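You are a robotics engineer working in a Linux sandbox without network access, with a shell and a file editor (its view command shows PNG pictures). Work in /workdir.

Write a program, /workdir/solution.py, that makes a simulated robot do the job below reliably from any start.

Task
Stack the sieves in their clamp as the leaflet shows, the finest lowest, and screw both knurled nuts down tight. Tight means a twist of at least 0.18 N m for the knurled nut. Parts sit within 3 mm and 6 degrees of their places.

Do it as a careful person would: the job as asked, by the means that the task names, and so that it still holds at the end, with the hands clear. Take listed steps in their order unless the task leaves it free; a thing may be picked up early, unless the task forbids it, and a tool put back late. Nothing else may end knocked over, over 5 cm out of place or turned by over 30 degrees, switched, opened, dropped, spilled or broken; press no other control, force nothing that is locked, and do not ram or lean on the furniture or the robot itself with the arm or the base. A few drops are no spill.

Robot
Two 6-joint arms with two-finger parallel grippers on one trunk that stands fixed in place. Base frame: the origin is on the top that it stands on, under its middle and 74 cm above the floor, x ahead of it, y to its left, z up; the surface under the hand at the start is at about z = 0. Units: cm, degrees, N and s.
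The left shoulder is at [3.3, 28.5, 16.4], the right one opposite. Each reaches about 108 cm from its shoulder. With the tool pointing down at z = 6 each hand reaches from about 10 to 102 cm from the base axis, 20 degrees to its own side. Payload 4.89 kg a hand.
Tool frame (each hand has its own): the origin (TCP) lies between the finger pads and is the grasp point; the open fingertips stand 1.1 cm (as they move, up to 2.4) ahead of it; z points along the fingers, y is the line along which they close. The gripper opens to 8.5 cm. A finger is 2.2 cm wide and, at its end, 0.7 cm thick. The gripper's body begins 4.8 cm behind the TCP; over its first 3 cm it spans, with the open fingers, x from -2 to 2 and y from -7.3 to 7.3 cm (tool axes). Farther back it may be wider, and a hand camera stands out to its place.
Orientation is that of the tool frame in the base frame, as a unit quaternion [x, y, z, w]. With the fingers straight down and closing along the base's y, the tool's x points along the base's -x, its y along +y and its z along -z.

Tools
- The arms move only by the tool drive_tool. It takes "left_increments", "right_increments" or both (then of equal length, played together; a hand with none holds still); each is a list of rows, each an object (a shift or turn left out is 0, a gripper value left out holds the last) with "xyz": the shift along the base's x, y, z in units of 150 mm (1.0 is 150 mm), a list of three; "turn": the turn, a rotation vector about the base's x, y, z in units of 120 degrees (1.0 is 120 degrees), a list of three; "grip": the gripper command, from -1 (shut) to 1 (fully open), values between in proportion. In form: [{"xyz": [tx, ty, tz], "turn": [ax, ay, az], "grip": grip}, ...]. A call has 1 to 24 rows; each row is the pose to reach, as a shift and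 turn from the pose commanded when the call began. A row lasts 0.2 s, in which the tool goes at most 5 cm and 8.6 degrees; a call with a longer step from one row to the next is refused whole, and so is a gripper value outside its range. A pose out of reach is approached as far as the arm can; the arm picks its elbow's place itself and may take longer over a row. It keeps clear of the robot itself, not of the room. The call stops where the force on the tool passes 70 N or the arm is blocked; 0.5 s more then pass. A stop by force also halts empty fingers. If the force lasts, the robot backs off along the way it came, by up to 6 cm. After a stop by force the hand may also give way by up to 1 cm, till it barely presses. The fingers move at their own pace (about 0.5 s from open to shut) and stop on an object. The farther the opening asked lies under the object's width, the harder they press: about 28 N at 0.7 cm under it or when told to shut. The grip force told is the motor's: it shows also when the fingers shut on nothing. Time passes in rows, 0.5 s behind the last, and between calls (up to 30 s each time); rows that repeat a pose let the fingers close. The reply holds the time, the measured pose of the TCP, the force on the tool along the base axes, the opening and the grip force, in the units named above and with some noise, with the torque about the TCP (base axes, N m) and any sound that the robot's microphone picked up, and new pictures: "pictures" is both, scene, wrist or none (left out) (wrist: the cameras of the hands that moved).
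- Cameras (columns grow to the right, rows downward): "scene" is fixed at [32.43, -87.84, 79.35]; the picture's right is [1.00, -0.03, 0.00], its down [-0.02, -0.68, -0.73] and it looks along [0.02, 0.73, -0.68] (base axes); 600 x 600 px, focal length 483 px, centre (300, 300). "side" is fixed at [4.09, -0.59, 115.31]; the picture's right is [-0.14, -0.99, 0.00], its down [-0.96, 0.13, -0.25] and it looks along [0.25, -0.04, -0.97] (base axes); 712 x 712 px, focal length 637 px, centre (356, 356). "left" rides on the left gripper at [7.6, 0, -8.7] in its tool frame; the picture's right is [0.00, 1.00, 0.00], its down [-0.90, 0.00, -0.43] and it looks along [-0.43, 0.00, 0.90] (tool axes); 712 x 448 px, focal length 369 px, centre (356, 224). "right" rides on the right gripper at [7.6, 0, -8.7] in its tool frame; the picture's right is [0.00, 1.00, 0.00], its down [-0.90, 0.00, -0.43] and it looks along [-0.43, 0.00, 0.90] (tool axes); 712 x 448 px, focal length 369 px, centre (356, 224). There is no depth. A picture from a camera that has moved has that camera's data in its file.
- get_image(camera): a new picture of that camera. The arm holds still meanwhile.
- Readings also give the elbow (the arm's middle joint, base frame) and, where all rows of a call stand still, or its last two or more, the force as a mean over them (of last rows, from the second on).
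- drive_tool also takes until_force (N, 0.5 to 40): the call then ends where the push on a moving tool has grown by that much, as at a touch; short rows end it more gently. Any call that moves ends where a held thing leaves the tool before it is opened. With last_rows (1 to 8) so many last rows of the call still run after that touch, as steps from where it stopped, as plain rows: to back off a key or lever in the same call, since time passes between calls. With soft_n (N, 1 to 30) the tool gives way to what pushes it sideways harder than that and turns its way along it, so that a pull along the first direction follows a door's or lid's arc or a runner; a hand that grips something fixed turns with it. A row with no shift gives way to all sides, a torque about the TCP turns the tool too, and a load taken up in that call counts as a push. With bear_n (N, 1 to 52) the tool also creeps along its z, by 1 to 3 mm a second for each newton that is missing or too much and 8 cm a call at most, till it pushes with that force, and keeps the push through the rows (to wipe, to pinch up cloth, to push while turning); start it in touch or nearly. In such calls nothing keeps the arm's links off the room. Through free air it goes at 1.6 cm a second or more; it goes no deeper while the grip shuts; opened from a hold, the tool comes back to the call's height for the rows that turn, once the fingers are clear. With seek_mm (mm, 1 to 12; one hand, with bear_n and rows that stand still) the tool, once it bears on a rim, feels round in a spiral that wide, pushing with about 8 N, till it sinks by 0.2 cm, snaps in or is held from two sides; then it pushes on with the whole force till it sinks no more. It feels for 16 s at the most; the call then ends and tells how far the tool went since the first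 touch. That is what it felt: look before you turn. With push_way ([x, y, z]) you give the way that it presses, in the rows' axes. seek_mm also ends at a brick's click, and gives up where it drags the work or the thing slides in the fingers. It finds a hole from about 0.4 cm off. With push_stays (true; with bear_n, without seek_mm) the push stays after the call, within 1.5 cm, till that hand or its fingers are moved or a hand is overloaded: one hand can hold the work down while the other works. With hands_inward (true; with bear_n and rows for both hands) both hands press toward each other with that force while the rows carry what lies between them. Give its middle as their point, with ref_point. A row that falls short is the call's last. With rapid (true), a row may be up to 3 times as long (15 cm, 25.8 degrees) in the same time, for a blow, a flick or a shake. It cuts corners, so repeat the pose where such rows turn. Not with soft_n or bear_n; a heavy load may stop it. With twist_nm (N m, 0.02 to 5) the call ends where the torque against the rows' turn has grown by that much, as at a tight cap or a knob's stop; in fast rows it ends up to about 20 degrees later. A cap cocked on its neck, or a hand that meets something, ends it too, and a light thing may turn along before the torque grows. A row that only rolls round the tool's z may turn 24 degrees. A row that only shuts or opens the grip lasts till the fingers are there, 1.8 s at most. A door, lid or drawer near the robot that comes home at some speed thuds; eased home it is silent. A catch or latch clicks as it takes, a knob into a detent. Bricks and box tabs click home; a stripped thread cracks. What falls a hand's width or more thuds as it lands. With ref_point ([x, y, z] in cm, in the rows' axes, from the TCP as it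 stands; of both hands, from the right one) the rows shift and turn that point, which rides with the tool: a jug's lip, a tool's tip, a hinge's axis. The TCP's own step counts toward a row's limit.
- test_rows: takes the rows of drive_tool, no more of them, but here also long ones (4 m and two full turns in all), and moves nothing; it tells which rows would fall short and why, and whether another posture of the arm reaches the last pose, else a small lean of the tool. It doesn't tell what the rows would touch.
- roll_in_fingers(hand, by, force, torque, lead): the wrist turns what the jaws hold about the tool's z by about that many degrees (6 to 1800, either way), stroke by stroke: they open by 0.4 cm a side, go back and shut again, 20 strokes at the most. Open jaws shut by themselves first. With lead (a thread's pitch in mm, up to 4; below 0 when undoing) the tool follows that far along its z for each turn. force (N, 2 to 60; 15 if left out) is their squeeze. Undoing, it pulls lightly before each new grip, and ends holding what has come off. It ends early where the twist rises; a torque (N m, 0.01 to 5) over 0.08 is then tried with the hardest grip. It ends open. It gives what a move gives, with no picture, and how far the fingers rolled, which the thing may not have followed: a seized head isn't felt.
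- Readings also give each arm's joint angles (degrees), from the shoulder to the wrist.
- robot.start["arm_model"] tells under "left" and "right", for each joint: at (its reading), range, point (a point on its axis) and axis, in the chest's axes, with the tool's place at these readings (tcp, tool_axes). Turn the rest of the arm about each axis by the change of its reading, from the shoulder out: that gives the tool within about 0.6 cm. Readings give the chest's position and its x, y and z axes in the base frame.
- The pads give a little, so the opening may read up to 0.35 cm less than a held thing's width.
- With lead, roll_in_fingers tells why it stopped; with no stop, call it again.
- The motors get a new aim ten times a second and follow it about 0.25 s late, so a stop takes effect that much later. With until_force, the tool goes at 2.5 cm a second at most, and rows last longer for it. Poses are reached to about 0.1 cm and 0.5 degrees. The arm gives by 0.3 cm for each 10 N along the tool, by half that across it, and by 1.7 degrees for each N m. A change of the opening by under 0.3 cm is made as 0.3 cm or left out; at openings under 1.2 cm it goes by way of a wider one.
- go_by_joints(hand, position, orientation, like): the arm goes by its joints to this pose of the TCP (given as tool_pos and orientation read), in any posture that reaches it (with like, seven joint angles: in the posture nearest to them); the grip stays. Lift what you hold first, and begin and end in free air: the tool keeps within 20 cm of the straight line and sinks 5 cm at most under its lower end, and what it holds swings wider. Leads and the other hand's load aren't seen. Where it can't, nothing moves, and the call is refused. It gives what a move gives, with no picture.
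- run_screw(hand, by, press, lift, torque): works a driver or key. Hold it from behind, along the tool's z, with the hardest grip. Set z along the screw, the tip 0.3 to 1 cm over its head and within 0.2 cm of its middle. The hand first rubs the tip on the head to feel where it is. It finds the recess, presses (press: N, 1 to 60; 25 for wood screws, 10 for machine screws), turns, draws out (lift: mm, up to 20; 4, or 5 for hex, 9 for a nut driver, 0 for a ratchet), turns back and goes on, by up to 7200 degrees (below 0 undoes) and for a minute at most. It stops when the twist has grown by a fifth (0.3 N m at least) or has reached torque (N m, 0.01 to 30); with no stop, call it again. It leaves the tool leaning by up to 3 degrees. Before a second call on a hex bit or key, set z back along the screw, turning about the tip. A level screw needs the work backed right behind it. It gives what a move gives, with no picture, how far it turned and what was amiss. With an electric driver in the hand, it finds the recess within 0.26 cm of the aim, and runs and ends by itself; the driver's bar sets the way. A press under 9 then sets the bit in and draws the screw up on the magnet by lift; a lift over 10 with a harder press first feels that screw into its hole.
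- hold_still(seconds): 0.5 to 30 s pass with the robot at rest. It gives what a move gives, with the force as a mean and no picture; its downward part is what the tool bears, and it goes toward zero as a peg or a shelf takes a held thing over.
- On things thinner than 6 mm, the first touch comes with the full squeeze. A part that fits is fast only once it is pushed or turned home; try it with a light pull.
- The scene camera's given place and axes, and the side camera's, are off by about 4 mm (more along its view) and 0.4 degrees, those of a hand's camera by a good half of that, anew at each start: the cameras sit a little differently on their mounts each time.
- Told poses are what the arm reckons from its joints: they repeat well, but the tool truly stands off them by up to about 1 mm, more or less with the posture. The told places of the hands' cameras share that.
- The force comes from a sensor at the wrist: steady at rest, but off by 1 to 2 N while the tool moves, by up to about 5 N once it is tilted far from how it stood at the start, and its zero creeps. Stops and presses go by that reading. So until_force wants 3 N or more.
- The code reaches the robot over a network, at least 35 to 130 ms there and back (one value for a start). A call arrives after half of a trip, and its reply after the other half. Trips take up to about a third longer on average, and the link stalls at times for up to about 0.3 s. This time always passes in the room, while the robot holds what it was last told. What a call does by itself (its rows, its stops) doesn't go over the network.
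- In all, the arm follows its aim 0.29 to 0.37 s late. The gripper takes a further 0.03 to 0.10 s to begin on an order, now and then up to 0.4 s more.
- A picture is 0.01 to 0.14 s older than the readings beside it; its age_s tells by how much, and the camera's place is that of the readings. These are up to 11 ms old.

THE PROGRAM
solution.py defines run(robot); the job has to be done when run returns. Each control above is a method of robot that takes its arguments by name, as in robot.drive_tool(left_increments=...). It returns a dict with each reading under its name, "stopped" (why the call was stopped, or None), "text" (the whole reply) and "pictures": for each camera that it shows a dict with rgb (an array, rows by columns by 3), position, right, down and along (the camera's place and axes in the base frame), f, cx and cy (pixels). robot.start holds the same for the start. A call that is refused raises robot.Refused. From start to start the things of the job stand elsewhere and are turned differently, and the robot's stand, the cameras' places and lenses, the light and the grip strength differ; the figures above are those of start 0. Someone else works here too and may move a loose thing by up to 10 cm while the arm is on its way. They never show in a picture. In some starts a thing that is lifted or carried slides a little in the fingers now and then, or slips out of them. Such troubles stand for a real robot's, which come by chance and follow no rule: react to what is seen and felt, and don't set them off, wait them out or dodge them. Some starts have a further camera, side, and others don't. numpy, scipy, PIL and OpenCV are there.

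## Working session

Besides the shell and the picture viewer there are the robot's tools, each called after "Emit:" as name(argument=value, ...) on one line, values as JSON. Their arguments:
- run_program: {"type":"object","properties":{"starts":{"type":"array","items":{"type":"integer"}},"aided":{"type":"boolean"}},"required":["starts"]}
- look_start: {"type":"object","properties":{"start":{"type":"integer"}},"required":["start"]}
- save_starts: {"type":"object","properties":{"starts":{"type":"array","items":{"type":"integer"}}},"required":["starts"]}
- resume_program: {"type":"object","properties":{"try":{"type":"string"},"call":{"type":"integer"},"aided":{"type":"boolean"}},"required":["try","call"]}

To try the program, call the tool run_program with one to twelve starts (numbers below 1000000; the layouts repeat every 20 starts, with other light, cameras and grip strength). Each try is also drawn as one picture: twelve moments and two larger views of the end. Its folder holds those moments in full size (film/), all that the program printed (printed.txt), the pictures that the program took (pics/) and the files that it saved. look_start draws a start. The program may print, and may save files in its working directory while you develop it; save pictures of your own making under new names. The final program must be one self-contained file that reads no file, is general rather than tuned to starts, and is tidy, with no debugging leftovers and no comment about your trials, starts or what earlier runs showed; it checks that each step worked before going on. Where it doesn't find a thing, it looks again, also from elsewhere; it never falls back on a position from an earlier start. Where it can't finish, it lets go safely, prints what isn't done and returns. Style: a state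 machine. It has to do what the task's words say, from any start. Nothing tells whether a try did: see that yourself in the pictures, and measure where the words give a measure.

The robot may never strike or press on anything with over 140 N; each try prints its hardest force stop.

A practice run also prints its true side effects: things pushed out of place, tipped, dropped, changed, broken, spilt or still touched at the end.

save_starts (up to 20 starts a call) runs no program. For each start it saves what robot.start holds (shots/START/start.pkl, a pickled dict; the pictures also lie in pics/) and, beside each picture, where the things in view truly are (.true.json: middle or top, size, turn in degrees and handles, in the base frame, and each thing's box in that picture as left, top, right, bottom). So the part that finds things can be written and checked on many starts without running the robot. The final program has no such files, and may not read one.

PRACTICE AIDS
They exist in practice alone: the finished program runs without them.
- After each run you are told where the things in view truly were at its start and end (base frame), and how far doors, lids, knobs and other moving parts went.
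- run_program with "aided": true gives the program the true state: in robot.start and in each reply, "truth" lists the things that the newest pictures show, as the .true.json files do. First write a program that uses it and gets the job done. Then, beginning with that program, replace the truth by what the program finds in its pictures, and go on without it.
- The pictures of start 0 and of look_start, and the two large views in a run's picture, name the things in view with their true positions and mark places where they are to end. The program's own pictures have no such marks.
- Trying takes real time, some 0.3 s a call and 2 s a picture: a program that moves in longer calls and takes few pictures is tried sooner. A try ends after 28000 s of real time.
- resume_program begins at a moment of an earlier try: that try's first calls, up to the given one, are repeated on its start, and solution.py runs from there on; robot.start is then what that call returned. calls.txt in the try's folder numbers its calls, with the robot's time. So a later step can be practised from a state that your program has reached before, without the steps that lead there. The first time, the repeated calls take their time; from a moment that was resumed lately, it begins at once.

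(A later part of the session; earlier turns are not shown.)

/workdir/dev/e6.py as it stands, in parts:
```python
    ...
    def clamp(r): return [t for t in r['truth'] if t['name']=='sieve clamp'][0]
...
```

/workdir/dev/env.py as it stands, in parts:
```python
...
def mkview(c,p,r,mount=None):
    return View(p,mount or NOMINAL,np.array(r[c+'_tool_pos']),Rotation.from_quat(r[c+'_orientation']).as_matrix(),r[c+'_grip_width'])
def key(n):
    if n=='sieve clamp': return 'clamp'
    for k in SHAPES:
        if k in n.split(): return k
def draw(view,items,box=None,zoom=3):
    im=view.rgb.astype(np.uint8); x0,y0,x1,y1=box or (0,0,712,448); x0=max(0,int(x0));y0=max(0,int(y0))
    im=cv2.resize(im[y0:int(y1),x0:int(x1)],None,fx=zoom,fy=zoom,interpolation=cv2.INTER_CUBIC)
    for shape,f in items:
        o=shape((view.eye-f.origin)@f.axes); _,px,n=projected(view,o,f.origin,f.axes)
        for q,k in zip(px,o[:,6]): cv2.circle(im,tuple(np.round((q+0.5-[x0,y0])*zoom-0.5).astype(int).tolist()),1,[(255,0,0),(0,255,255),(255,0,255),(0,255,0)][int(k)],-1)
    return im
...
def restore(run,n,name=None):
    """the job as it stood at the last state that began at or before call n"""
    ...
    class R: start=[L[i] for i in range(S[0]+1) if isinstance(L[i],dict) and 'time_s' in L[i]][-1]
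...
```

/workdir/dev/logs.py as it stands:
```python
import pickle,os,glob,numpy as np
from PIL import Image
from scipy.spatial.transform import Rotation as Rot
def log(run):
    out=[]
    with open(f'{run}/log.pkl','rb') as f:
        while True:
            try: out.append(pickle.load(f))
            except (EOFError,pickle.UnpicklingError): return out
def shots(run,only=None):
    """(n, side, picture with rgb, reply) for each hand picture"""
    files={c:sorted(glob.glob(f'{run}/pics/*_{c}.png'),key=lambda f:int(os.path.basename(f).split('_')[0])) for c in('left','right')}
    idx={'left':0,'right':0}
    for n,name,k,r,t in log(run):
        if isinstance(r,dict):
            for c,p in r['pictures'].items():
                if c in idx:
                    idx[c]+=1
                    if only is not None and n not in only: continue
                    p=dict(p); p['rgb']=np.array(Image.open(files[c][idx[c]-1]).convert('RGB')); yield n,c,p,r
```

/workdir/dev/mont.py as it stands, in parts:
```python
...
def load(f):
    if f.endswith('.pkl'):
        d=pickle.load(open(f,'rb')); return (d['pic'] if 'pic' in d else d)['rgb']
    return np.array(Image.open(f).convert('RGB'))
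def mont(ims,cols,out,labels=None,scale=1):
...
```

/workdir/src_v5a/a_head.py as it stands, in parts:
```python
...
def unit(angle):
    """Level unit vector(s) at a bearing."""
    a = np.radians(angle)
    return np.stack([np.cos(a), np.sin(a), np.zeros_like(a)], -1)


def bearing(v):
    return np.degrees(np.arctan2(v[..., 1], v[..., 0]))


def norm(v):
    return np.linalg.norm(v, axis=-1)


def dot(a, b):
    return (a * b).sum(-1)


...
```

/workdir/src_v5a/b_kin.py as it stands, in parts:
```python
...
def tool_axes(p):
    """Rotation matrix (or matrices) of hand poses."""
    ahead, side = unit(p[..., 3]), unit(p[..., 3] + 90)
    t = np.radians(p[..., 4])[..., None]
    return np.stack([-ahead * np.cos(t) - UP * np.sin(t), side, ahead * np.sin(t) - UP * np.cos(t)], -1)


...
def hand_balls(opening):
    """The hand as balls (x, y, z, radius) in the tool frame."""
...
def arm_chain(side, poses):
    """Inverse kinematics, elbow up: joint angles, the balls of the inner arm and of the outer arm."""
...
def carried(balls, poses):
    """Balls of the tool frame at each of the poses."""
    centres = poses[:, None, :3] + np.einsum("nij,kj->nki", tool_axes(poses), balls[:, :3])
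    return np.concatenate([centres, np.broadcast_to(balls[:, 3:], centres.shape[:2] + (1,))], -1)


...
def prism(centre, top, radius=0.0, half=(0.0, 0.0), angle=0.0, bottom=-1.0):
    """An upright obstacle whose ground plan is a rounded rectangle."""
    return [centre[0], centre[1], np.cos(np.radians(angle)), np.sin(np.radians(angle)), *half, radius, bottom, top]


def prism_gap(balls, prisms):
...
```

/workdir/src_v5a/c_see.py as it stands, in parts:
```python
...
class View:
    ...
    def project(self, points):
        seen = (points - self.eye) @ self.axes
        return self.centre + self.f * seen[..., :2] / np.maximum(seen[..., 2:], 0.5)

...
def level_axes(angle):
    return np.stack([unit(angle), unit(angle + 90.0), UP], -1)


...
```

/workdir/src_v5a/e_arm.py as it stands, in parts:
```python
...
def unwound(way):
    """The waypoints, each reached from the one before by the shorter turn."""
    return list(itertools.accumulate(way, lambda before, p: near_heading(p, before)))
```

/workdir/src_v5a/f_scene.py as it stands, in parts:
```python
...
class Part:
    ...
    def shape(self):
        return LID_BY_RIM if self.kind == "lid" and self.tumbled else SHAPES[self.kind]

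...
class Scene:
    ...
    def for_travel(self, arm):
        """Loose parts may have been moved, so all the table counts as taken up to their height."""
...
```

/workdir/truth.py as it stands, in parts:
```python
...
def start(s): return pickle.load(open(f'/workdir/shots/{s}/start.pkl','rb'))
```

```bash
cd /workdir/dev; cat > t_a.py <<'E'
from env import *
def P(r,s):
    ax=Rotation.from_quat(r[s+'_orientation']).as_matrix(); h=bearing(ax[:,1])-90
    return np.array([*r[s+'_tool_pos'],h,np.degrees(np.arctan2(dot(ax[:,2],unit(h)),-ax[2,2]))])
for run,n in (('031_start11',1023),('031_start16',1028),('031_start12',1001)):
    run='/workdir/runs/'+run; print(run)
    L={x[0]:x for x in log(run)}; job=restore(run,n); sc=job.scene
    x=L[n]; side='left' if 'left_increments' in x[2] else 'right'
    prev=[L[i][3] for i in range(n) if isinstance(L[i][3],dict) and 'time_s' in L[i][3]][-1]
    p0=P(prev,side); R0=Rotation.from_quat(prev[side+'_orientation'])
    poses=[p0]
    for row in x[2][side+'_increments']:
        ax=(Rotation.from_rotvec(np.array(row['turn'])*120,degrees=True)*R0).as_matrix(); h=bearing(ax[:,1])-90
        poses.append(np.array([*(p0[:3]+15*np.array(row['xyz'])),h,np.degrees(np.arctan2(dot(ax[:,2],unit(h)),-ax[2,2]))]))
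    poses=np.array(unwound(poses)); print(sc.clamp.origin,sc.clamp.angle,x[3]['text'][:300])
    bar=[prism(sc.clamp.origin,21.8,half=(8.5,1.3),angle=sc.clamp.angle,bottom=20.4)]
    old=sc.for_travel(job.arms[side])[-2:]
    tool=hand_balls(prev[side+'_grip_width'])
    for a,b in zip(poses,poses[1:]):
        f=np.linspace(a,b,6)[1:]; H=carried(tool,f); _,i,o=arm_chain(side,f)
        print(b,'old %.2f  fine old %.2f  bar %.2f outer %.2f'%(prism_gap(H,old)[-1],prism_gap(H,old).min(),prism_gap(H,bar).min(),prism_gap(o,old).min()))
E
python t_a.py
```

```text
/workdir/runs/031_start11
[25.95  1.02 -0.  ] -106.7352454665857 time_s: 1756.8
left_tool_pos: [40.0, 4.01, 37.03]
left_orientation: [-0.001, 0.976, -0.001, -0.218]
left_wrist_force: [1.2, 0.3, 0.9]
left_mean force: [0.98, -0.74, 1.44]
left_moment: [-0.01, 0.08, 0.02]
left_grip_width: 8.53
left_grip_force: 0.1
left_joint angles: [27.3, 11.7, 0.0, 71.3, 60.4, 78.7
[ 28.07  10.8   14.   -80.12  25.4 ] old 1.84  fine old 1.84  bar 1.50 outer 12.13
[ 28.07  10.8   14.   -80.12  25.4 ] old 1.84  fine old 1.84  bar 1.74 outer 13.77
[ 30.06  12.97  17.29 -74.4   21.78] old 1.87  fine old 1.87  bar 2.13 outer 14.24
[ 32.05  15.14  20.57 -68.68  18.15] old 2.98  fine old 1.95  bar 2.22 outer 16.81
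[ 34.04  17.31  23.86 -62.95  14.52] old 5.17  fine old 3.36  bar 3.26 outer 19.74
[ 36.03  19.49  27.14 -57.23  10.89] old 8.04  fine old 5.67  bar 6.04 outer 22.96
[ 38.02  21.66  30.43 -51.51   7.26] old 11.79  fine old 8.75  bar 9.71 outer 26.41
[ 40.01  23.83  33.71 -45.78   3.63] old 15.90  fine old 12.59  bar 13.80 outer 29.80
[ 42.    26.    37.   -40.06  -0.  ] old 20.16  fine old 16.74  bar 18.06 outer 33.49
[ 42.    26.    37.   -40.06  -0.  ] old 20.16  fine old 20.16  bar 21.54 outer 36.64
[ 41.71  22.86  37.   -34.34  -3.57] old 18.10  fine old 18.10  bar 19.65 outer 36.04
[ 41.43  19.71  37.   -28.61  -7.14] old 16.41  fine old 16.41  bar 18.12 outer 35.72
[ 41.14  16.57  37.   -22.89 -10.71] old 15.28  fine old 15.28  bar 17.16 outer 35.59
[ 40.86  13.43  37.   -17.17 -14.29] old 14.77  fine old 14.77  bar 16.84 outer 35.52
[ 40.57  10.29  37.   -11.45 -17.86] old 14.92  fine old 14.75  bar 16.86 outer 35.53
[ 40.29   7.14  37.    -5.72 -21.43] old 15.59  fine old 15.02  bar 17.31 outer 35.63
[ 40.   4.  37.  -0. -25.] old 15.11  fine old 15.11  bar 17.19 outer 35.01
[ 40.   4.  37.   0. -25.] old 15.11  fine old 15.11  bar 17.19 outer 35.01
[ 40.   4.  37.   0. -25.] old 15.11  fine old 15.11  bar 17.19 outer 35.01
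/workdir/runs/031_start16
[ 26.36 -10.01   0.  ] -76.03361990412495 time_s: 1749.4
left_tool_pos: [46.02, 55.09, 36.94]
left_orientation: [0.0, 1.0, 0.002, 0.0]
left_wrist_force: [0.1, 0.5, 0.7]
left_mean force: [-0.51, 0.28, 0.5]
left_moment: [-0.07, 0.0, -0.03]
left_grip_width: 8.49
left_grip_force: 0.1
left_joint angles: [-36.5, -12.5, 0.0, 97.8, 85.4, 90.2, -36.
[  31.12  -31.52   20.54 -262.48    5.41] old 11.70  fine old 11.70  bar 12.36 outer 20.83
[  31.06  -29.77   19.36 -255.54    7.58] old 10.01  fine old 10.01  bar 10.84 outer 19.45
[  31.    -28.02   18.19 -248.59    9.76] old 8.33  fine old 8.33  bar 8.81 outer 18.01
[  30.93  -26.27   17.02 -241.65   11.94] old 6.70  fine old 6.70  bar 6.93 outer 16.51
[  30.87  -24.53   15.84 -234.71   14.12] old 5.14  fine old 5.14  bar 5.27 outer 14.94
[  30.81  -22.78   14.67 -227.77   16.29] old 3.74  fine old 3.74  bar 3.88 outer 13.31
[  30.75  -21.03   13.49 -220.83   18.47] old 2.56  fine old 2.56  bar 2.38 outer 11.67
[  30.69  -19.28   12.32 -213.88   20.65] old 1.60  fine old 1.60  bar 1.13 outer 10.07
[  30.63  -17.54   11.14 -206.94   22.82] old 1.02  fine old 1.02  bar 0.61 outer 8.61
[  30.57  -15.79    9.97 -200.     25.  ] old 1.01  fine old 0.94  bar 0.60 outer 7.42
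[  30.57  -15.79    9.97 -200.     25.  ] old 1.01  fine old 1.01  bar 0.99 outer 7.42
[  30.57  -15.79    9.97 -200.     25.  ] old 1.01  fine old 1.01  bar 0.99 outer 7.42
/workdir/runs/031_start12
[25.89  0.08  0.  ] -90.01361507644717 time_s: 1702.8
left_tool_pos: [46.02, 55.05, 37.0]
left_orientation: [0.0, 1.0, -0.001, -0.003]
left_wrist_force: [-0.2, 0.9, -0.4]
left_moment: [-0.15, -0.04, 0.0]
left_grip_width: 8.53
left_grip_force: 0.0
left_joint angles: [-36.5, -12.2, 0.0, 97.4, 84.8, 90.1, -36.6]
left_elbow: [-0.8, 36.08, 57
[  29.25  -13.47   10.8  -235.28   -1.01] old 1.42  fine old 1.42  bar 1.07 outer 6.89
[  29.25  -13.47   14.   -235.28   -2.43] old 1.22  fine old 1.22  bar 1.02 outer 9.16
[  31.38  -15.56   16.55 -242.34   -3.92] old 4.20  fine old 1.75  bar 2.17 outer 11.76
[  33.5   -17.65   19.1  -249.4    -5.41] old 7.63  fine old 4.87  bar 5.71 outer 14.52
[  35.62  -19.73   21.65 -256.47   -6.9 ] old 11.23  fine old 8.34  bar 9.14 outer 17.41
[  37.75  -21.82   24.2  -263.53   -6.97] old 14.42  fine old 12.01  bar 12.23 outer 20.51
[  39.88  -23.91   26.75 -270.59   -7.04] old 17.46  fine old 15.02  bar 15.29 outer 23.84
[  42.    -26.     29.3  -277.65   -7.11] old 20.76  fine old 18.11  bar 18.61 outer 27.03
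[  39.32  -22.82   29.3  -284.71   -7.04] old 16.71  fine old 16.71  bar 17.61 outer 28.59
[  36.64  -19.63   29.3  -291.77   -6.97] old 12.91  fine old 12.91  bar 13.78 outer 27.53
[  33.96  -16.45   29.3  -298.83   -6.9 ] old 9.38  fine old 9.38  bar 10.03 outer 26.50
[  31.28  -13.26   29.3  -305.89   -6.83] old 5.49  fine old 5.49  bar 6.80 outer 25.79
[  28.6   -10.08   29.3  -312.95   -6.76] old 2.53  fine old 2.53  bar 5.04 outer 25.41
[  25.93   -6.89   29.3  -320.01   -6.7 ] old 2.30  fine old 2.30  bar 5.00 outer 25.32
```

```bash
cd /workdir/dev; cat > t_a.py <<'E'
from env import *
for run,ns in (('031_start16',(1028,)),('031_start11',(1016,1019))):
  run='/workdir/runs/'+run
  L={x[0]:x for x in log(run)}
  for n in ns: 
    print('\n'.join(l for l in L[n][3]['text'].split('\n') if not l.startswith('chest'))[:1800]); print([ (t['name'],t['centre'],t['yaw'],t['tilt']) for t in L[n][3].get('truth',[]) if key(t['name']) in('bar','clamp','washer')])
run='/workdir/runs/031_start11'
ims=[p['rgb'] for k,c,p,r in shots(run,[1016,1019])]+[p['rgb'] for k,c,p,r in shots('/workdir/runs/031_start16',[1028,1025,1026])]
mont(ims,2)
E
python t_a.py; cat mont.py
```

```text
time_s: 1749.4
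left_tool_pos: [46.02, 55.09, 36.94]
left_orientation: [0.0, 1.0, 0.002, 0.0]
left_wrist_force: [0.1, 0.5, 0.7]
left_mean force: [-0.51, 0.28, 0.5]
left_moment: [-0.07, 0.0, -0.03]
left_grip_width: 8.49
left_grip_force: 0.1
left_joint angles: [-36.5, -12.5, 0.0, 97.8, 85.4, 90.2, -36.5]
left_elbow: [-1.0, 35.99, 57.93]
right_tool_pos: [31.09, -16.65, 11.86]
right_orientation: [0.957, -0.165, -0.225, -0.076]
right_wrist_force: [1.5, 0.6, 1.3]
right_mean force: [0.37, -35.77, 59.6]
right_moment: [-0.14, 0.14, 0.11]
right_grip_width: 8.52
right_grip_force: 0.0
right_joint angles: [10.4, -5.5, 0.0, 128.9, 101.4, 73.2, -153.4]
right_elbow: [1.9, -42.0, 58.7]
right joints allow a turn about the tool's z of: [320.0, -20.0]
hardest press of base, trunk or arm so far: 40 N
stops so far: 1, the hardest at 71 N
stopped in row 12 (right hand): the force on the tool passed its limit at 71 N (the readings are from after the stop); the commanded pose is now the measured one
[('sieve clamp', [26.4, -10.0, 11.9], -76.0, 0), ('clamp bar', [26.3, -9.9, 21.1], -76.0, 0), ('thick washer', [24.6, -3.2, 22.3], 3.0, 180), ('thick washer', [28.0, -16.8, 22.3], 168.0, 0)]
time_s: 1747.2
left_tool_pos: [25.23, 9.16, 9.98]
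left_orientation: [0.332, 0.919, -0.072, 0.202]
left_wrist_force: [-1.5, -0.2, -1.7]
left_mean force: [-0.86, -0.37, -1.54]
left_moment: [-0.02, -0.29, 0.07]
left_grip_width: 8.53
left_grip_force: 0.0
left_joint angles: [38.8, -11.6, 0.0, 152.1, 165.1, 89.7, -0.8]
left_elbow: [-1.1, 46.79, 58.0]
right_tool_pos: [45.94, -54.98, 37.01]
right_orientation: [-0.001, 1.0, 0.004, -0.001]
right_wrist_force: [0.0, 0.3, 0.0]
right_mean force: [0.27, 0.32, 0.35]
right_moment: [-0.05, 0.03, 0.0]
right_grip_width: 8.53
right_grip_force: 0.2
right_joint angles: [-36.8, -12.5, 0.0, 97.6, 84.8, 89.7, -36.9]
right_elbow: [-1.02, -35.9, 57.89]
left joints allow a turn about the tool's z of: [170.0, -170.0]
[('sieve clamp', [25.9, 1.1, 11.9], -107.0, 0), ('clamp bar', [26.0, 1.1, 21.1], -107.0, 0), ('thick washer', [24.0, -5.6, 22.3], -109.0, 0), ('thick washer', [27.9, 7.8, 22.3], 179.0, 0)]
time_s: 1749.8
left_tool_pos: [28.07, 10.78, 9.96]
left_orientation: [0.628, 0.747, -0.142, 0.168]
left_wrist_force: [-0.8, -0.6, -1.1]
left_mean force: [-0.68, -0.64, -1.28]
left_moment: [0.02, -0.13, 0.07]
left_grip_width: 8.53
left_grip_force: 0.1
left_joint angles: [18.6, -15.8, 0.0, 150.6, 147.5, 67.8, -59.1]
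left_elbow: [-5.2, 45.0, 57.3]
right_tool_pos: [45.94, -54.99, 37.01]
right_orientation: [-0.001, 1.0, 0.004, -0.001]
right_wrist_force: [0.4, 0.2, 0.3]
right_mean force: [0.22, 0.33, 0.36]
right_moment: [-0.04, 0.07, 0.01]
right_grip_width: 8.53
right_grip_force: 0.0
right_joint angles: [-36.8, -12.5, 0.0, 97.6, 84.8, 89.7, -36.9]
right_elbow: [-0.9, -35.91, 57.91]
left joints allow a turn about the tool's z of: [110.0, -230.0]
[('sieve clamp', [25.9, 1.1, 11.9], -107.0, 0), ('clamp bar', [25.9, 1.0, 21.1], -108.0, 0), ('thick washer', [23.8, -5.6, 22.3], -110.0, 0), ('thick washer', [28.0, 7.7, 22.3], 178.0, 0)]
import sys,pickle,numpy as np,cv2
from PIL import Image
def load(f):
    if f.endswith('.pkl'):
        d=pickle.load(open(f,'rb')); return (d['pic'] if 'pic' in d else d)['rgb']
    return np.array(Image.open(f).convert('RGB'))
def mont(ims,cols,out,labels=None,scale=1):
    H=max(i.shape[0] for i in ims);W=max(i.shape[1] for i in ims)
    rows=-(-len(ims)//cols); M=np.zeros((rows*H,cols*W,3),np.uint8)
    for k,i in enumerate(ims):
        i=np.ascontiguousarray(i)
        if labels: cv2.putText(i,labels[k],(4,16),0,0.55,(255,0,0),2)
        M[k//cols*H:k//cols*H+i.shape[0],k%cols*W:k%cols*W+i.shape[1]]=i
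    if scale!=1: M=cv2.resize(M,None,fx=scale,fy=scale,interpolation=cv2.INTER_AREA if scale<1 else cv2.INTER_CUBIC)
    Image.fromarray(M).save(out)
if __name__=='__main__':
    cols=int(sys.argv[1]); sc=float(sys.argv[2]); fs=sys.argv[3:]
    mont([load(f).copy() for f in fs],cols,'/workdir/pics/m.png',[f.split('/')[-1][:-4] for f in fs],sc)Traceback (most recent call last):
  File "/workdir/dev/t_a.py", line 9, in <module>
    mont(ims,2)
    ~~~~^^^^^^^
TypeError: mont() missing 1 required positional argument: 'out'
```

```bash
cd /workdir/dev; cat > t_a.py <<'E'
from env import *
def P(r,s):
    ax=Rotation.from_quat(r[s+'_orientation']).as_matrix(); h=bearing(ax[:,1])-90
    return np.array([*r[s+'_tool_pos'],h,np.degrees(np.arctan2(dot(ax[:,2],unit(h)),-ax[2,2]))])
for run,n,K in (('031_start11',1019,12),('031_start11',1023,5),('031_start16',1028,12),('031_start12',1001,4)):
    run='/workdir/runs/'+run; print(run,n)
    L={x[0]:x for x in log(run)}; job=restore(run,n); sc=job.scene
    x=L[n]; side='left' if 'left_increments' in x[2] else 'right'
    prev=[L[i][3] for i in range(n) if isinstance(L[i][3],dict) and 'time_s' in L[i][3]][-1]
    p0=P(prev,side); R0=Rotation.from_quat(prev[side+'_orientation'])
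    poses=[p0]
    for row in x[2][side+'_increments']:
        ax=(Rotation.from_rotvec(np.array(row['turn'])*120,degrees=True)*R0).as_matrix(); h=bearing(ax[:,1])-90
        poses.append(np.array([*(p0[:3]+15*np.array(row['xyz'])),h,np.degrees(np.arctan2(dot(ax[:,2],unit(h)),-ax[2,2]))]))
    poses=np.array(unwound(poses))[:K]
    pts=sc.clamp.origin+np.array([(a,b,z) for a in np.linspace(-8.5,8.5,69) for b in np.linspace(-1.3,1.3,11) for z in (20.4,21.8)])@level_axes(sc.clamp.angle).T
    tool=hand_balls(prev[side+'_grip_width'])
    for p in poses[-7:]:
        q=(pts-p[:3])@tool_axes(p); d=norm(q[:,None]-tool[None,:,:3])-tool[:,3]; i,j=np.unravel_index(d.argmin(),d.shape)
        print(p,'gap %.2f'%d[i,j],'point',q[i],'ball',tool[j])
E
python t_a.py; ls ../runs/031_start16/film ../runs/031_start11/pics | head -30
```

```text
/workdir/runs/031_start11 1019
[ 26.15   9.7    9.98 -53.14  24.84] gap 1.07 point [-5.04  0.71 -9.15] ball [  0.    0.  -10.5   4.2]
[ 26.61   9.97   9.97 -59.85  24.88] gap 0.95 point [-4.97  0.25 -9.19] ball [  0.    0.  -10.5   4.2]
[ 27.07  10.24   9.97 -66.57  24.92] gap 0.98 point [-5.01 -0.2  -9.17] ball [  0.    0.  -10.5   4.2]
[ 27.53  10.51   9.97 -73.28  24.96] gap 1.17 point [-5.14 -0.64 -9.11] ball [  0.    0.  -10.5   4.2]
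[ 27.99  10.78   9.97 -80.    25.  ] gap 1.48 point [-5.38 -1.04 -9.  ] ball [  0.    0.  -10.5   4.2]
[ 27.99  10.78   9.97 -80.    25.  ] gap 1.48 point [-5.38 -1.04 -9.  ] ball [  0.    0.  -10.5   4.2]
[ 27.99  10.78   9.97 -80.    25.  ] gap 1.48 point [-5.38 -1.04 -9.  ] ball [  0.    0.  -10.5   4.2]
/workdir/runs/031_start11 1023
[ 28.07  10.8    9.96 -80.12  25.4 ] gap 1.58 point [-5.46 -1.12 -8.96] ball [  0.    0.  -10.5   4.2]
[ 28.07  10.8   14.   -80.12  25.4 ] gap 1.74 point [-4.33 -1.12 -6.58] ball [  0.    0.  -10.5   4.2]
[ 28.07  10.8   14.   -80.12  25.4 ] gap 1.74 point [-4.33 -1.12 -6.58] ball [  0.    0.  -10.5   4.2]
[ 30.06  12.97  17.29 -74.4   21.78] gap 2.41 point [-4.02 -3.72 -3.26] ball [-1.1  -3.61 -5.01  1.  ]
[ 32.05  15.14  20.57 -68.68  18.15] gap 2.80 point [-3.22 -6.6   1.23] ball [-0.7  -4.67  0.69  0.42]
/workdir/runs/031_start16 1028
[  30.87  -24.53   15.84 -234.71   14.12] gap 5.29 point [-6.99 -2.82 -2.94] ball [-1.1  -3.61 -5.01  1.  ]
[  30.81  -22.78   14.67 -227.77   16.29] gap 3.88 point [-5.78 -2.4  -4.28] ball [-1.1  -3.61 -5.01  1.  ]
[  30.75  -21.03   13.49 -220.83   18.47] gap 2.38 point [-5.32 -1.63 -6.98] ball [  0.    0.  -10.5   4.2]
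[  30.69  -19.28   12.32 -213.88   20.65] gap 1.13 point [-4.83 -0.54 -8.31] ball [  0.    0.  -10.5   4.2]
[  30.63  -17.54   11.14 -206.94   22.82] gap 0.62 point [-4.2   0.8  -8.27] ball [  0.    0.  -10.5   4.2]
[  30.57  -15.79    9.97 -200.     25.  ] gap 0.99 point [-4.5   2.34 -9.41] ball [  0.    0.  -10.5   4.2]
[  30.57  -15.79    9.97 -200.     25.  ] gap 0.99 point [-4.5   2.34 -9.41] ball [  0.    0.  -10.5   4.2]
/workdir/runs/031_start12 1001
[  29.25  -13.47    7.6  -235.28    0.41] gap 1.35 point [ -5.42  -1.18 -14.16] ball [  0.    0.  -14.    4.2]
[  29.25  -13.47   10.8  -235.28   -1.01] gap 1.10 point [ -5.13  -1.18 -11.09] ball [  0.    0.  -10.5   4.2]
[  29.25  -13.47   14.   -235.28   -2.43] gap 1.49 point [-4.99 -1.18 -8.02] ball [  0.    0.  -10.5   4.2]
[  31.38  -15.56   16.55 -242.34   -3.92] gap 4.99 point [-7.88  0.4  -5.8 ] ball [  0.    0.  -10.5   4.2]
../runs/031_start11/pics:
000_left.json
000_left.png
000_right.json
000_right.png
000_scene.json
000_scene.png
000_side.json
000_side.png
004_right.json
004_right.png
007_left.json
007_left.png
009_left.json
009_left.png
014_right.json
014_right.png
019_left.json
019_left.png
022_left.json
022_left.png
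025_left.json
025_left.png
033_left.json
033_left.png
036_left.json
036_left.png
040_left.json
040_left.png
043_left.json
```

```bash
cd /workdir/dev; cat > t_a.py <<'E'
from env import *
import json
from PIL import Image
ims=[]
for s in (0,1,2,5):
    S=pickle.load(open(f'/workdir/shots/{s}/start.pkl','rb')); p=S['pictures']['scene']
    A=np.column_stack([p['right'],p['down'],p['along']])
    def pr(X): q=(X-np.array(p['position']))@A; return np.array([p['cx'],p['cy']])+p['f']*q[...,:2]/q[...,2:],p['f']/q[...,2]
    for side in ('right','left'):
        t=np.array(S[side+'_tool_pos']); R=Rotation.from_quat(S[side+'_orientation']).as_matrix()
        c,sc=pr(t+R@[0,0,-9]); w=int(17*sc)
        if not (0<c[0]<600 and 0<c[1]<600): continue
        M=np.array([[500/(2*w),0,-(c[0]-w)*500/(2*w)],[0,500/(2*w),-(c[1]-w)*500/(2*w)]])
        im=cv2.warpAffine(p['rgb'],M,(500,500),flags=cv2.INTER_CUBIC); im=np.clip(255*(im/255.)**0.6,0,255).astype(np.uint8)
        for b in hand_balls(8.5):
            if b[3]>1.5:
                q,k=pr(t+R@b[:3]); q=M@[*q,1]; cv2.circle(im,tuple(int(v) for v in q),int(b[3]*k*M[0,0]),(255,0,0),1)
        ims.append(im)
mont(ims[:6],3,'/workdir/pics/m.png')
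E
python t_a.py
```

```text
(no output)
```

View /workdir/pics/m.png

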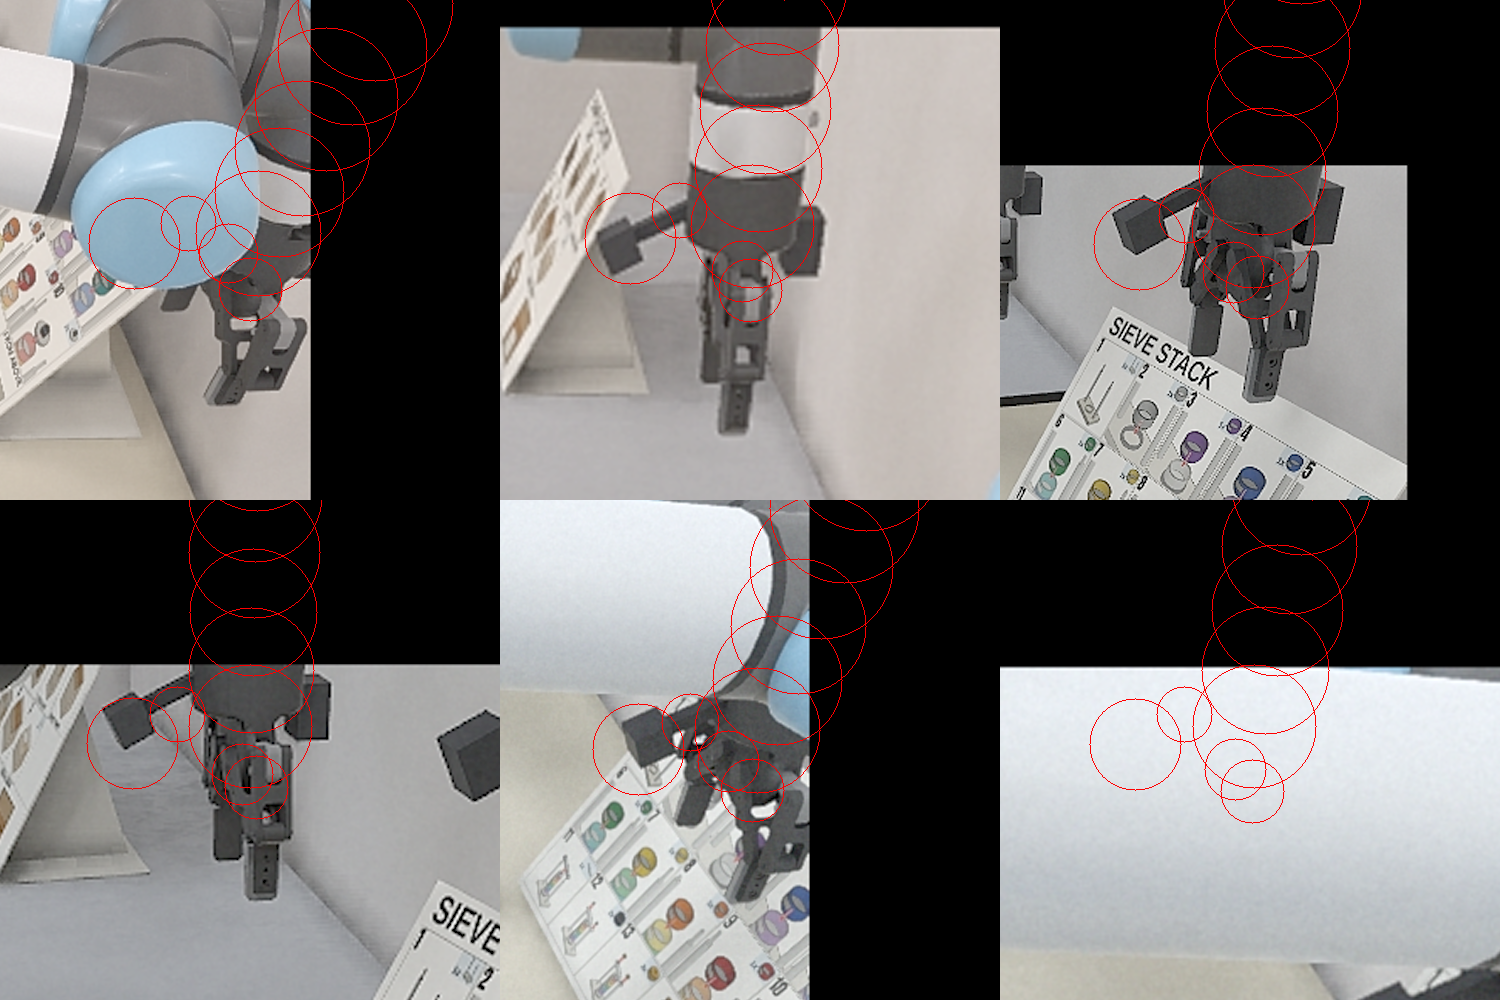

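```bash
cd /workdir/dev; cat > t_a.py <<'E'
from env import *
ims=[]
X=(-5.4,-3.2);Y=(-1.5,1.5);Z=(-12.2,-7.6)
for s in range(20):
  S=pickle.load(open(f'/workdir/shots/{s}/start.pkl','rb'))
  for cam in ('scene','side'):
    if cam not in S['pictures']: continue
    p=S['pictures'][cam]
    A=np.column_stack([p['right'],p['down'],p['along']])
    def pr(X): q=(X-np.array(p['position']))@A; return np.array([p['cx'],p['cy']])-0.5+p['f']*q[...,:2]/q[...,2:],p['f']/q[...,2]
    for side in ('right','left'):
        t=np.array(S[side+'_tool_pos']); R=Rotation.from_quat(S[side+'_orientation']).as_matrix()
        c,sc=pr(t+R@[-2,0,-9]); w=int(8*sc)
        e=(np.array(p['position'])-t)@R
        if not (w<c[0]<p['rgb'].shape[1]-w/2 and w/2<c[1]<600) or e[0]>12 or cam=='side': continue
        M=np.array([[400/(2*w),0,-(c[0]-w)*400/(2*w)],[0,400/(2*w),-(c[1]-w)*400/(2*w)]])
        im=cv2.warpAffine(p['rgb'],M,(400,400),flags=cv2.INTER_CUBIC); im=np.clip(255*(im/255.)**0.5,0,255).astype(np.uint8)
        for b in itertools.product(X,Y,Z):
            q,k=pr(t+R@b); q=M@[*q,1]; cv2.circle(im,tuple(int(v) for v in q),2,(255,0,0),-1)
        for b in itertools.product((-1.1,1.1),(-4.25,4.25),(1.1,)):
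            q,k=pr(t+R@b); q=M@[*q,1]; cv2.circle(im,tuple(int(v) for v in q),2,(0,255,0),-1)
        ims.append(im); print(s,side,e)
mont(ims[:8],4,'/workdir/pics/m.png')
E
python t_a.py
```

```text
10 left [ -6.09 -78.06 -64.33]
17 right [  6.98 -79.38 -35.98]
18 left [   1.28 -131.47  -56.8 ]
19 right [-10.06 -61.15 -33.63]
```

View /workdir/pics/m.png

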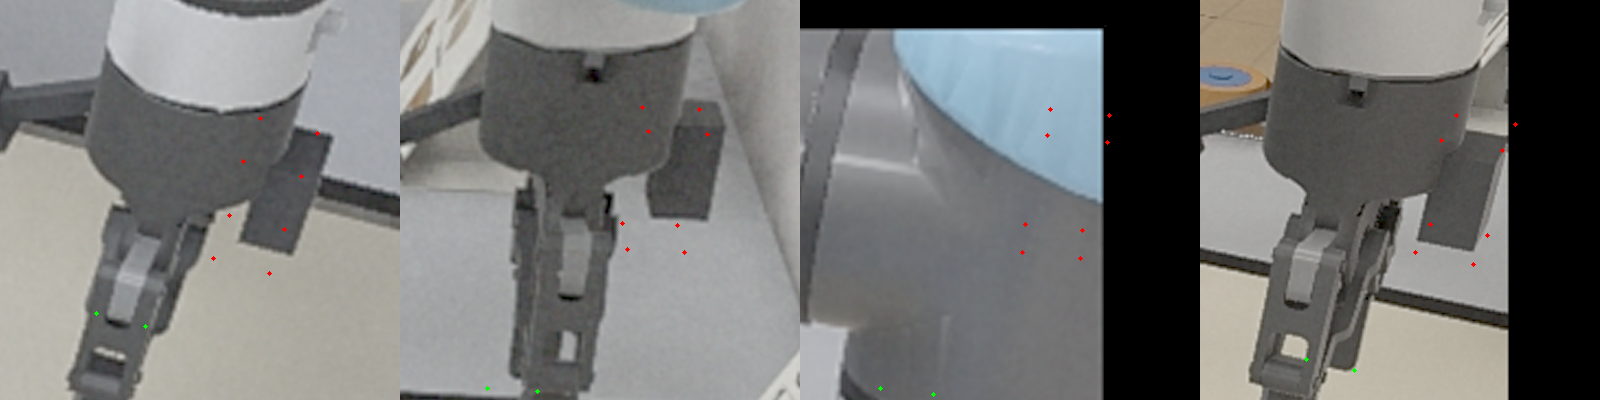

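```bash
cd /workdir/dev; cat edit.py; cat t_plan.py; cat > t_a.py <<'E'
from env import *
ims=[]
for run,n in (('031_start2',864),('031_start3',837),('031_start9',754),('031_start18',808)):
    run='/workdir/runs/'+run; job=restore(run,n); got=0
    for k,c,p,r in shots(run,range(n-24,n+1)):
        t=[t for t in r['truth'] if key(t['name'])=='bar']
        if not t or got>=3: continue
        v=mkview(c,p,r,job.arms[c].camera); t=t[0]; px=v.project(np.array(t['centre']))
        if not(60<px[0]<650 and 40<px[1]<400): continue
        got+=1; print(run,k,c,t)
        ims.append(draw(v,[],(px[0]-100,px[1]-75,px[0]+100,px[1]+75),2))
mont(ims,4,'/workdir/pics/m.png')
E
python t_a.py
```

```text
def sub(path, old, new):
    s=open(path).read(); assert s.count(old)==1,(path,old[:60],s.count(old)); open(path,'w').write(s.replace(old,new))
def between(path, a, b, new):
    s=open(path).read(); i=s.index(a); j=s.index(b,i) if b else len(s); open(path,'w').write(s[:i]+new+s[j:])
A,B,C,D,E,F,G,H=[f'/workdir/src/{n}.py' for n in 'a_head b_kin c_see d_find e_arm f_scene g_plan h_job'.split()]
from env import *
from multiprocessing import Pool
def fake_arms():
    class L: readings={}
    arms={s:Arm(L,s) for s in MIRROR}; arms['left'].other=arms['right']; arms['right'].other=arms['left']
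    def put(a,p,w=None):
        L.readings.update({a.side+'_tool_pos':p[:3],a.side+'_orientation':Rotation.from_matrix(tool_axes(p)).as_quat()})
        if w is not None: L.readings[a.side+'_grip_width']=w
    for a in arms.values():
        put(a,pose((54,-40*MIRROR[a.side],37),0),8.5); a.follow=partial(lambda a,way,**k:put(a,way[-1]),a)
    return arms,put
def simulate(sc,label,rng=None):
    arms,put=fake_arms(); pl=Planner(sc); out=[]; t0=time.time(); rows=0; bad=[]
    def go(a,goal,tool,w,what):
        nonlocal rows
        way=a.route(goal,sc.for_travel(a),tool)
        if way is None: bad.append(f'NOWAY-{what} {a.side} {a.pose()}>{goal}')
        else: rows+=len(sampled([a.pose()]+way))
        put(a,goal,w)
    n=0
    while sc.to_do():
        n+=1
        if n>45: bad.append('LOOP'); break
        k=sc.to_do()[0]
        if sc.fallen and not sc.in_the_way():
            try: a,sw=pl.swing(arms.values())
            except Stuck as e: bad.append(str(e)); break
            go(a.other,pl.parked(a.other),hand_balls(8.5),8.5,'park'); go(a,raised(sw[0],HOVER),hand_balls(4),4,'swing'); out.append(f'swing:{a.side}{sw[0]}')
            put(a,backed(sw[-1])); sc.fallen=False; a.rise(37)
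            for s,x,y in OVERVIEW:
                if norm(arms[s].other.pose()[:2]-(x,y))<32: go(arms[s].other,pl.parked(arms[s].other),hand_balls(8.5),8.5,'park')
                go(arms[s],pose((x,y,37),0,-25),hand_balls(8.5),8.5,'overview')
            continue
        if rng is not None and rng.random()<0.08:
            p=[p for p in sc.loose if p.kind==k][0]
            for _ in range(50):
                q=Part(p.kind,p.origin+unit(rng.uniform(0,360))*rng.uniform(4,10),p.angle,1.0)
                if legal(sc,q,p,0.8): p.origin=q.origin; break
        m=pl.next_move(arms.values())
        if m is None:
            p=[p for p in sc.loose if p.kind==k][0]
            bad.append(f'UNREACHABLE {k} {p.origin} clamp {sc.clamp.origin} {sc.clamp.angle:.0f}'); sc.loose.remove(p); sc.placed.append((k,sc.free_places(k)[0])); continue
        k=m.part.kind; sh=SHAPES[k]
        a=m.arm; go(a.other,pl.parked(a.other),hand_balls(8.5),8.5,'park'); go(a,raised(m.pick,HOVER),hand_balls(sh.opening),sh.width,'pick')
        if abs(m.pick[4])>5:
            a.rise(30); s=a.side; go(a,pl.parked(a),hand_balls(8.5),8.5,'escape'); put(a,raised(m.pick,HOVER),sh.width)
        a.load=hold_from(m.part,m.pick); sc.loose.remove(m.part)
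        if m.place is None:
            out.append(f"{k[:3]}:{a.side[0]}{wrap(m.pick[3]):.0f}/T{m.pick[4]:.0f}")
            try: g=pl.spot(a)
            except Setback as e: bad.append(str(e)); break
            go(a,raised(g,HOVER),a.tool(),sh.opening,'spot'); h=a.load; p=h.part; p.origin=g[:3]+tool_axes(g)@h.offset; p.angle=None if h.angle is None else h.angle+g[3]; p.set_aside+=1; sc.loose.append(p); a.load=None
            if p.set_aside>3: bad.append(f'LOOP {k} clamp {sc.clamp.origin} {sc.clamp.angle:.0f}'); break
        else:
            out.append(f"{k[:3]}:{a.side[0]}")
            g=a.load.hand_pose(sc.seat(k,m.place,ENTRY),m.heading); go(a,g,a.tool(),sh.opening,'clamp'); a.load=None; sc.placed.append((k,m.place))
    return label,out,bad,rows,round(time.time()-t0,1)
def legal(sc,q,without,gap):
    if not(10.5<q.origin[0]<55 and -57<q.origin[1]<42): return False
    b=q.balls()
    return prism_gap(b,sc.on_table(without))>gap and prism_gap(b,sc.leaflet[:1])>1 and prism_gap(b,arm_foot('left')+arm_foot('right')+CAMERA_STAND[:1])>2.0
def synthetic(seed):
    rng=np.random.default_rng(seed); sc=true_scene(int(rng.choice([s for s in range(20) if s!=14])))
    g0=round(sc.clamp.origin[1]/10-0.04)*10; g=rng.choice([0,-10,-20]); d=np.array([0,g-g0,0])
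    sc.clamp=Fit(np.array([rng.uniform(23,31),g+rng.uniform(-1,1),0]),level_axes(rng.uniform(-126,-62)))
    sc.leaflet=[[p[0],p[1]+g-g0,*p[2:]] for p in sc.leaflet]
    parts,sc.loose=sc.loose,[]
    for p in sorted(parts,key=lambda p:p.kind!='bar'):
        for i in range(9999):
            q=Part(p.kind,p.origin+d+np.array([*rng.normal(0,2.5+i/30,2),0]),None if p.angle is None else p.angle+rng.uniform(-15,15),1.0)
            if legal(sc,q,None,2.2): sc.loose.append(q); break
    return simulate(sc,f'{seed} {sc.clamp.origin[:2]} {sc.clamp.angle:.0f}',rng)
def real(s):
    sc=true_scene(s)
    if s==14: sc.clamp=Fit(np.array([39.7,3.5,0]),level_axes(-49.)); sc.fallen=True
    return simulate(sc,s)
if __name__=='__main__':
    cv2.setNumThreads(1)
    with Pool(os.cpu_count()) as P:
        R=P.imap(real,range(20)) if sys.argv[1]=='real' else P.imap(synthetic,range(int(sys.argv[1]),int(sys.argv[2])))
        for label,out,bad,rows,t in R:
            if bad or sys.argv[1]=='real': print(label,' '.join(o for o in out if '/' in o or 'sw' in o),len(bad),bad[:3],rows,t,flush=True)
/workdir/runs/031_start2 842 left {'name': 'clamp bar', 'centre': [42.8, -2.9, 1.3], 'size': [17.0, 2.6, 1.4], 'yaw': -140.0, 'tilt': 90, 'foot_top_z': [0.0, 2.6]}
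/workdir/runs/031_start2 844 right {'name': 'clamp bar', 'centre': [42.8, -2.9, 1.3], 'size': [17.0, 2.6, 1.4], 'yaw': -140.0, 'tilt': 90, 'foot_top_z': [0.0, 2.6]}
/workdir/runs/031_start2 846 left {'name': 'clamp bar', 'centre': [42.8, -2.9, 1.3], 'size': [17.0, 2.6, 1.4], 'yaw': -140.0, 'tilt': 90, 'foot_top_z': [0.0, 2.6]}
/workdir/runs/031_start3 815 right {'name': 'clamp bar', 'centre': [40.9, 5.1, 1.3], 'size': [17.0, 2.6, 1.4], 'yaw': -101.0, 'tilt': 90, 'foot_top_z': [0.0, 2.6]}
/workdir/runs/031_start3 819 left {'name': 'clamp bar', 'centre': [40.9, 5.1, 1.3], 'size': [17.0, 2.6, 1.4], 'yaw': -101.0, 'tilt': 90, 'foot_top_z': [0.0, 2.6]}
/workdir/runs/031_start3 821 left {'name': 'clamp bar', 'centre': [40.9, 5.1, 1.3], 'size': [17.0, 2.6, 1.4], 'yaw': -101.0, 'tilt': 90, 'foot_top_z': [0.0, 2.6]}
/workdir/runs/031_start9 732 left {'name': 'clamp bar', 'centre': [43.8, 14.5, 1.3], 'size': [17.0, 2.6, 1.4], 'yaw': -109.0, 'tilt': 90, 'foot_top_z': [0.0, 2.6]}
/workdir/runs/031_start9 734 left {'name': 'clamp bar', 'centre': [43.8, 14.5, 1.3], 'size': [17.0, 2.6, 1.4], 'yaw': -109.0, 'tilt': 90, 'foot_top_z': [0.0, 2.6]}
/workdir/runs/031_start9 738 right {'name': 'clamp bar', 'centre': [43.8, 14.5, 1.3], 'size': [17.0, 2.6, 1.4], 'yaw': -109.0, 'tilt': 90, 'foot_top_z': [0.0, 2.6]}
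/workdir/runs/031_start18 786 left {'name': 'clamp bar', 'centre': [40.0, 5.4, 1.3], 'size': [17.0, 2.6, 1.4], 'yaw': -111.0, 'tilt': 90, 'foot_top_z': [0.0, 2.6]}
/workdir/runs/031_start18 790 left {'name': 'clamp bar', 'centre': [40.0, 5.4, 1.3], 'size': [17.0, 2.6, 1.4], 'yaw': -111.0, 'tilt': 90, 'foot_top_z': [0.0, 2.6]}
/workdir/runs/031_start18 792 left {'name': 'clamp bar', 'centre': [40.0, 5.4, 1.3], 'size': [17.0, 2.6, 1.4], 'yaw': -111.0, 'tilt': 90, 'foot_top_z': [0.0, 2.6]}
```

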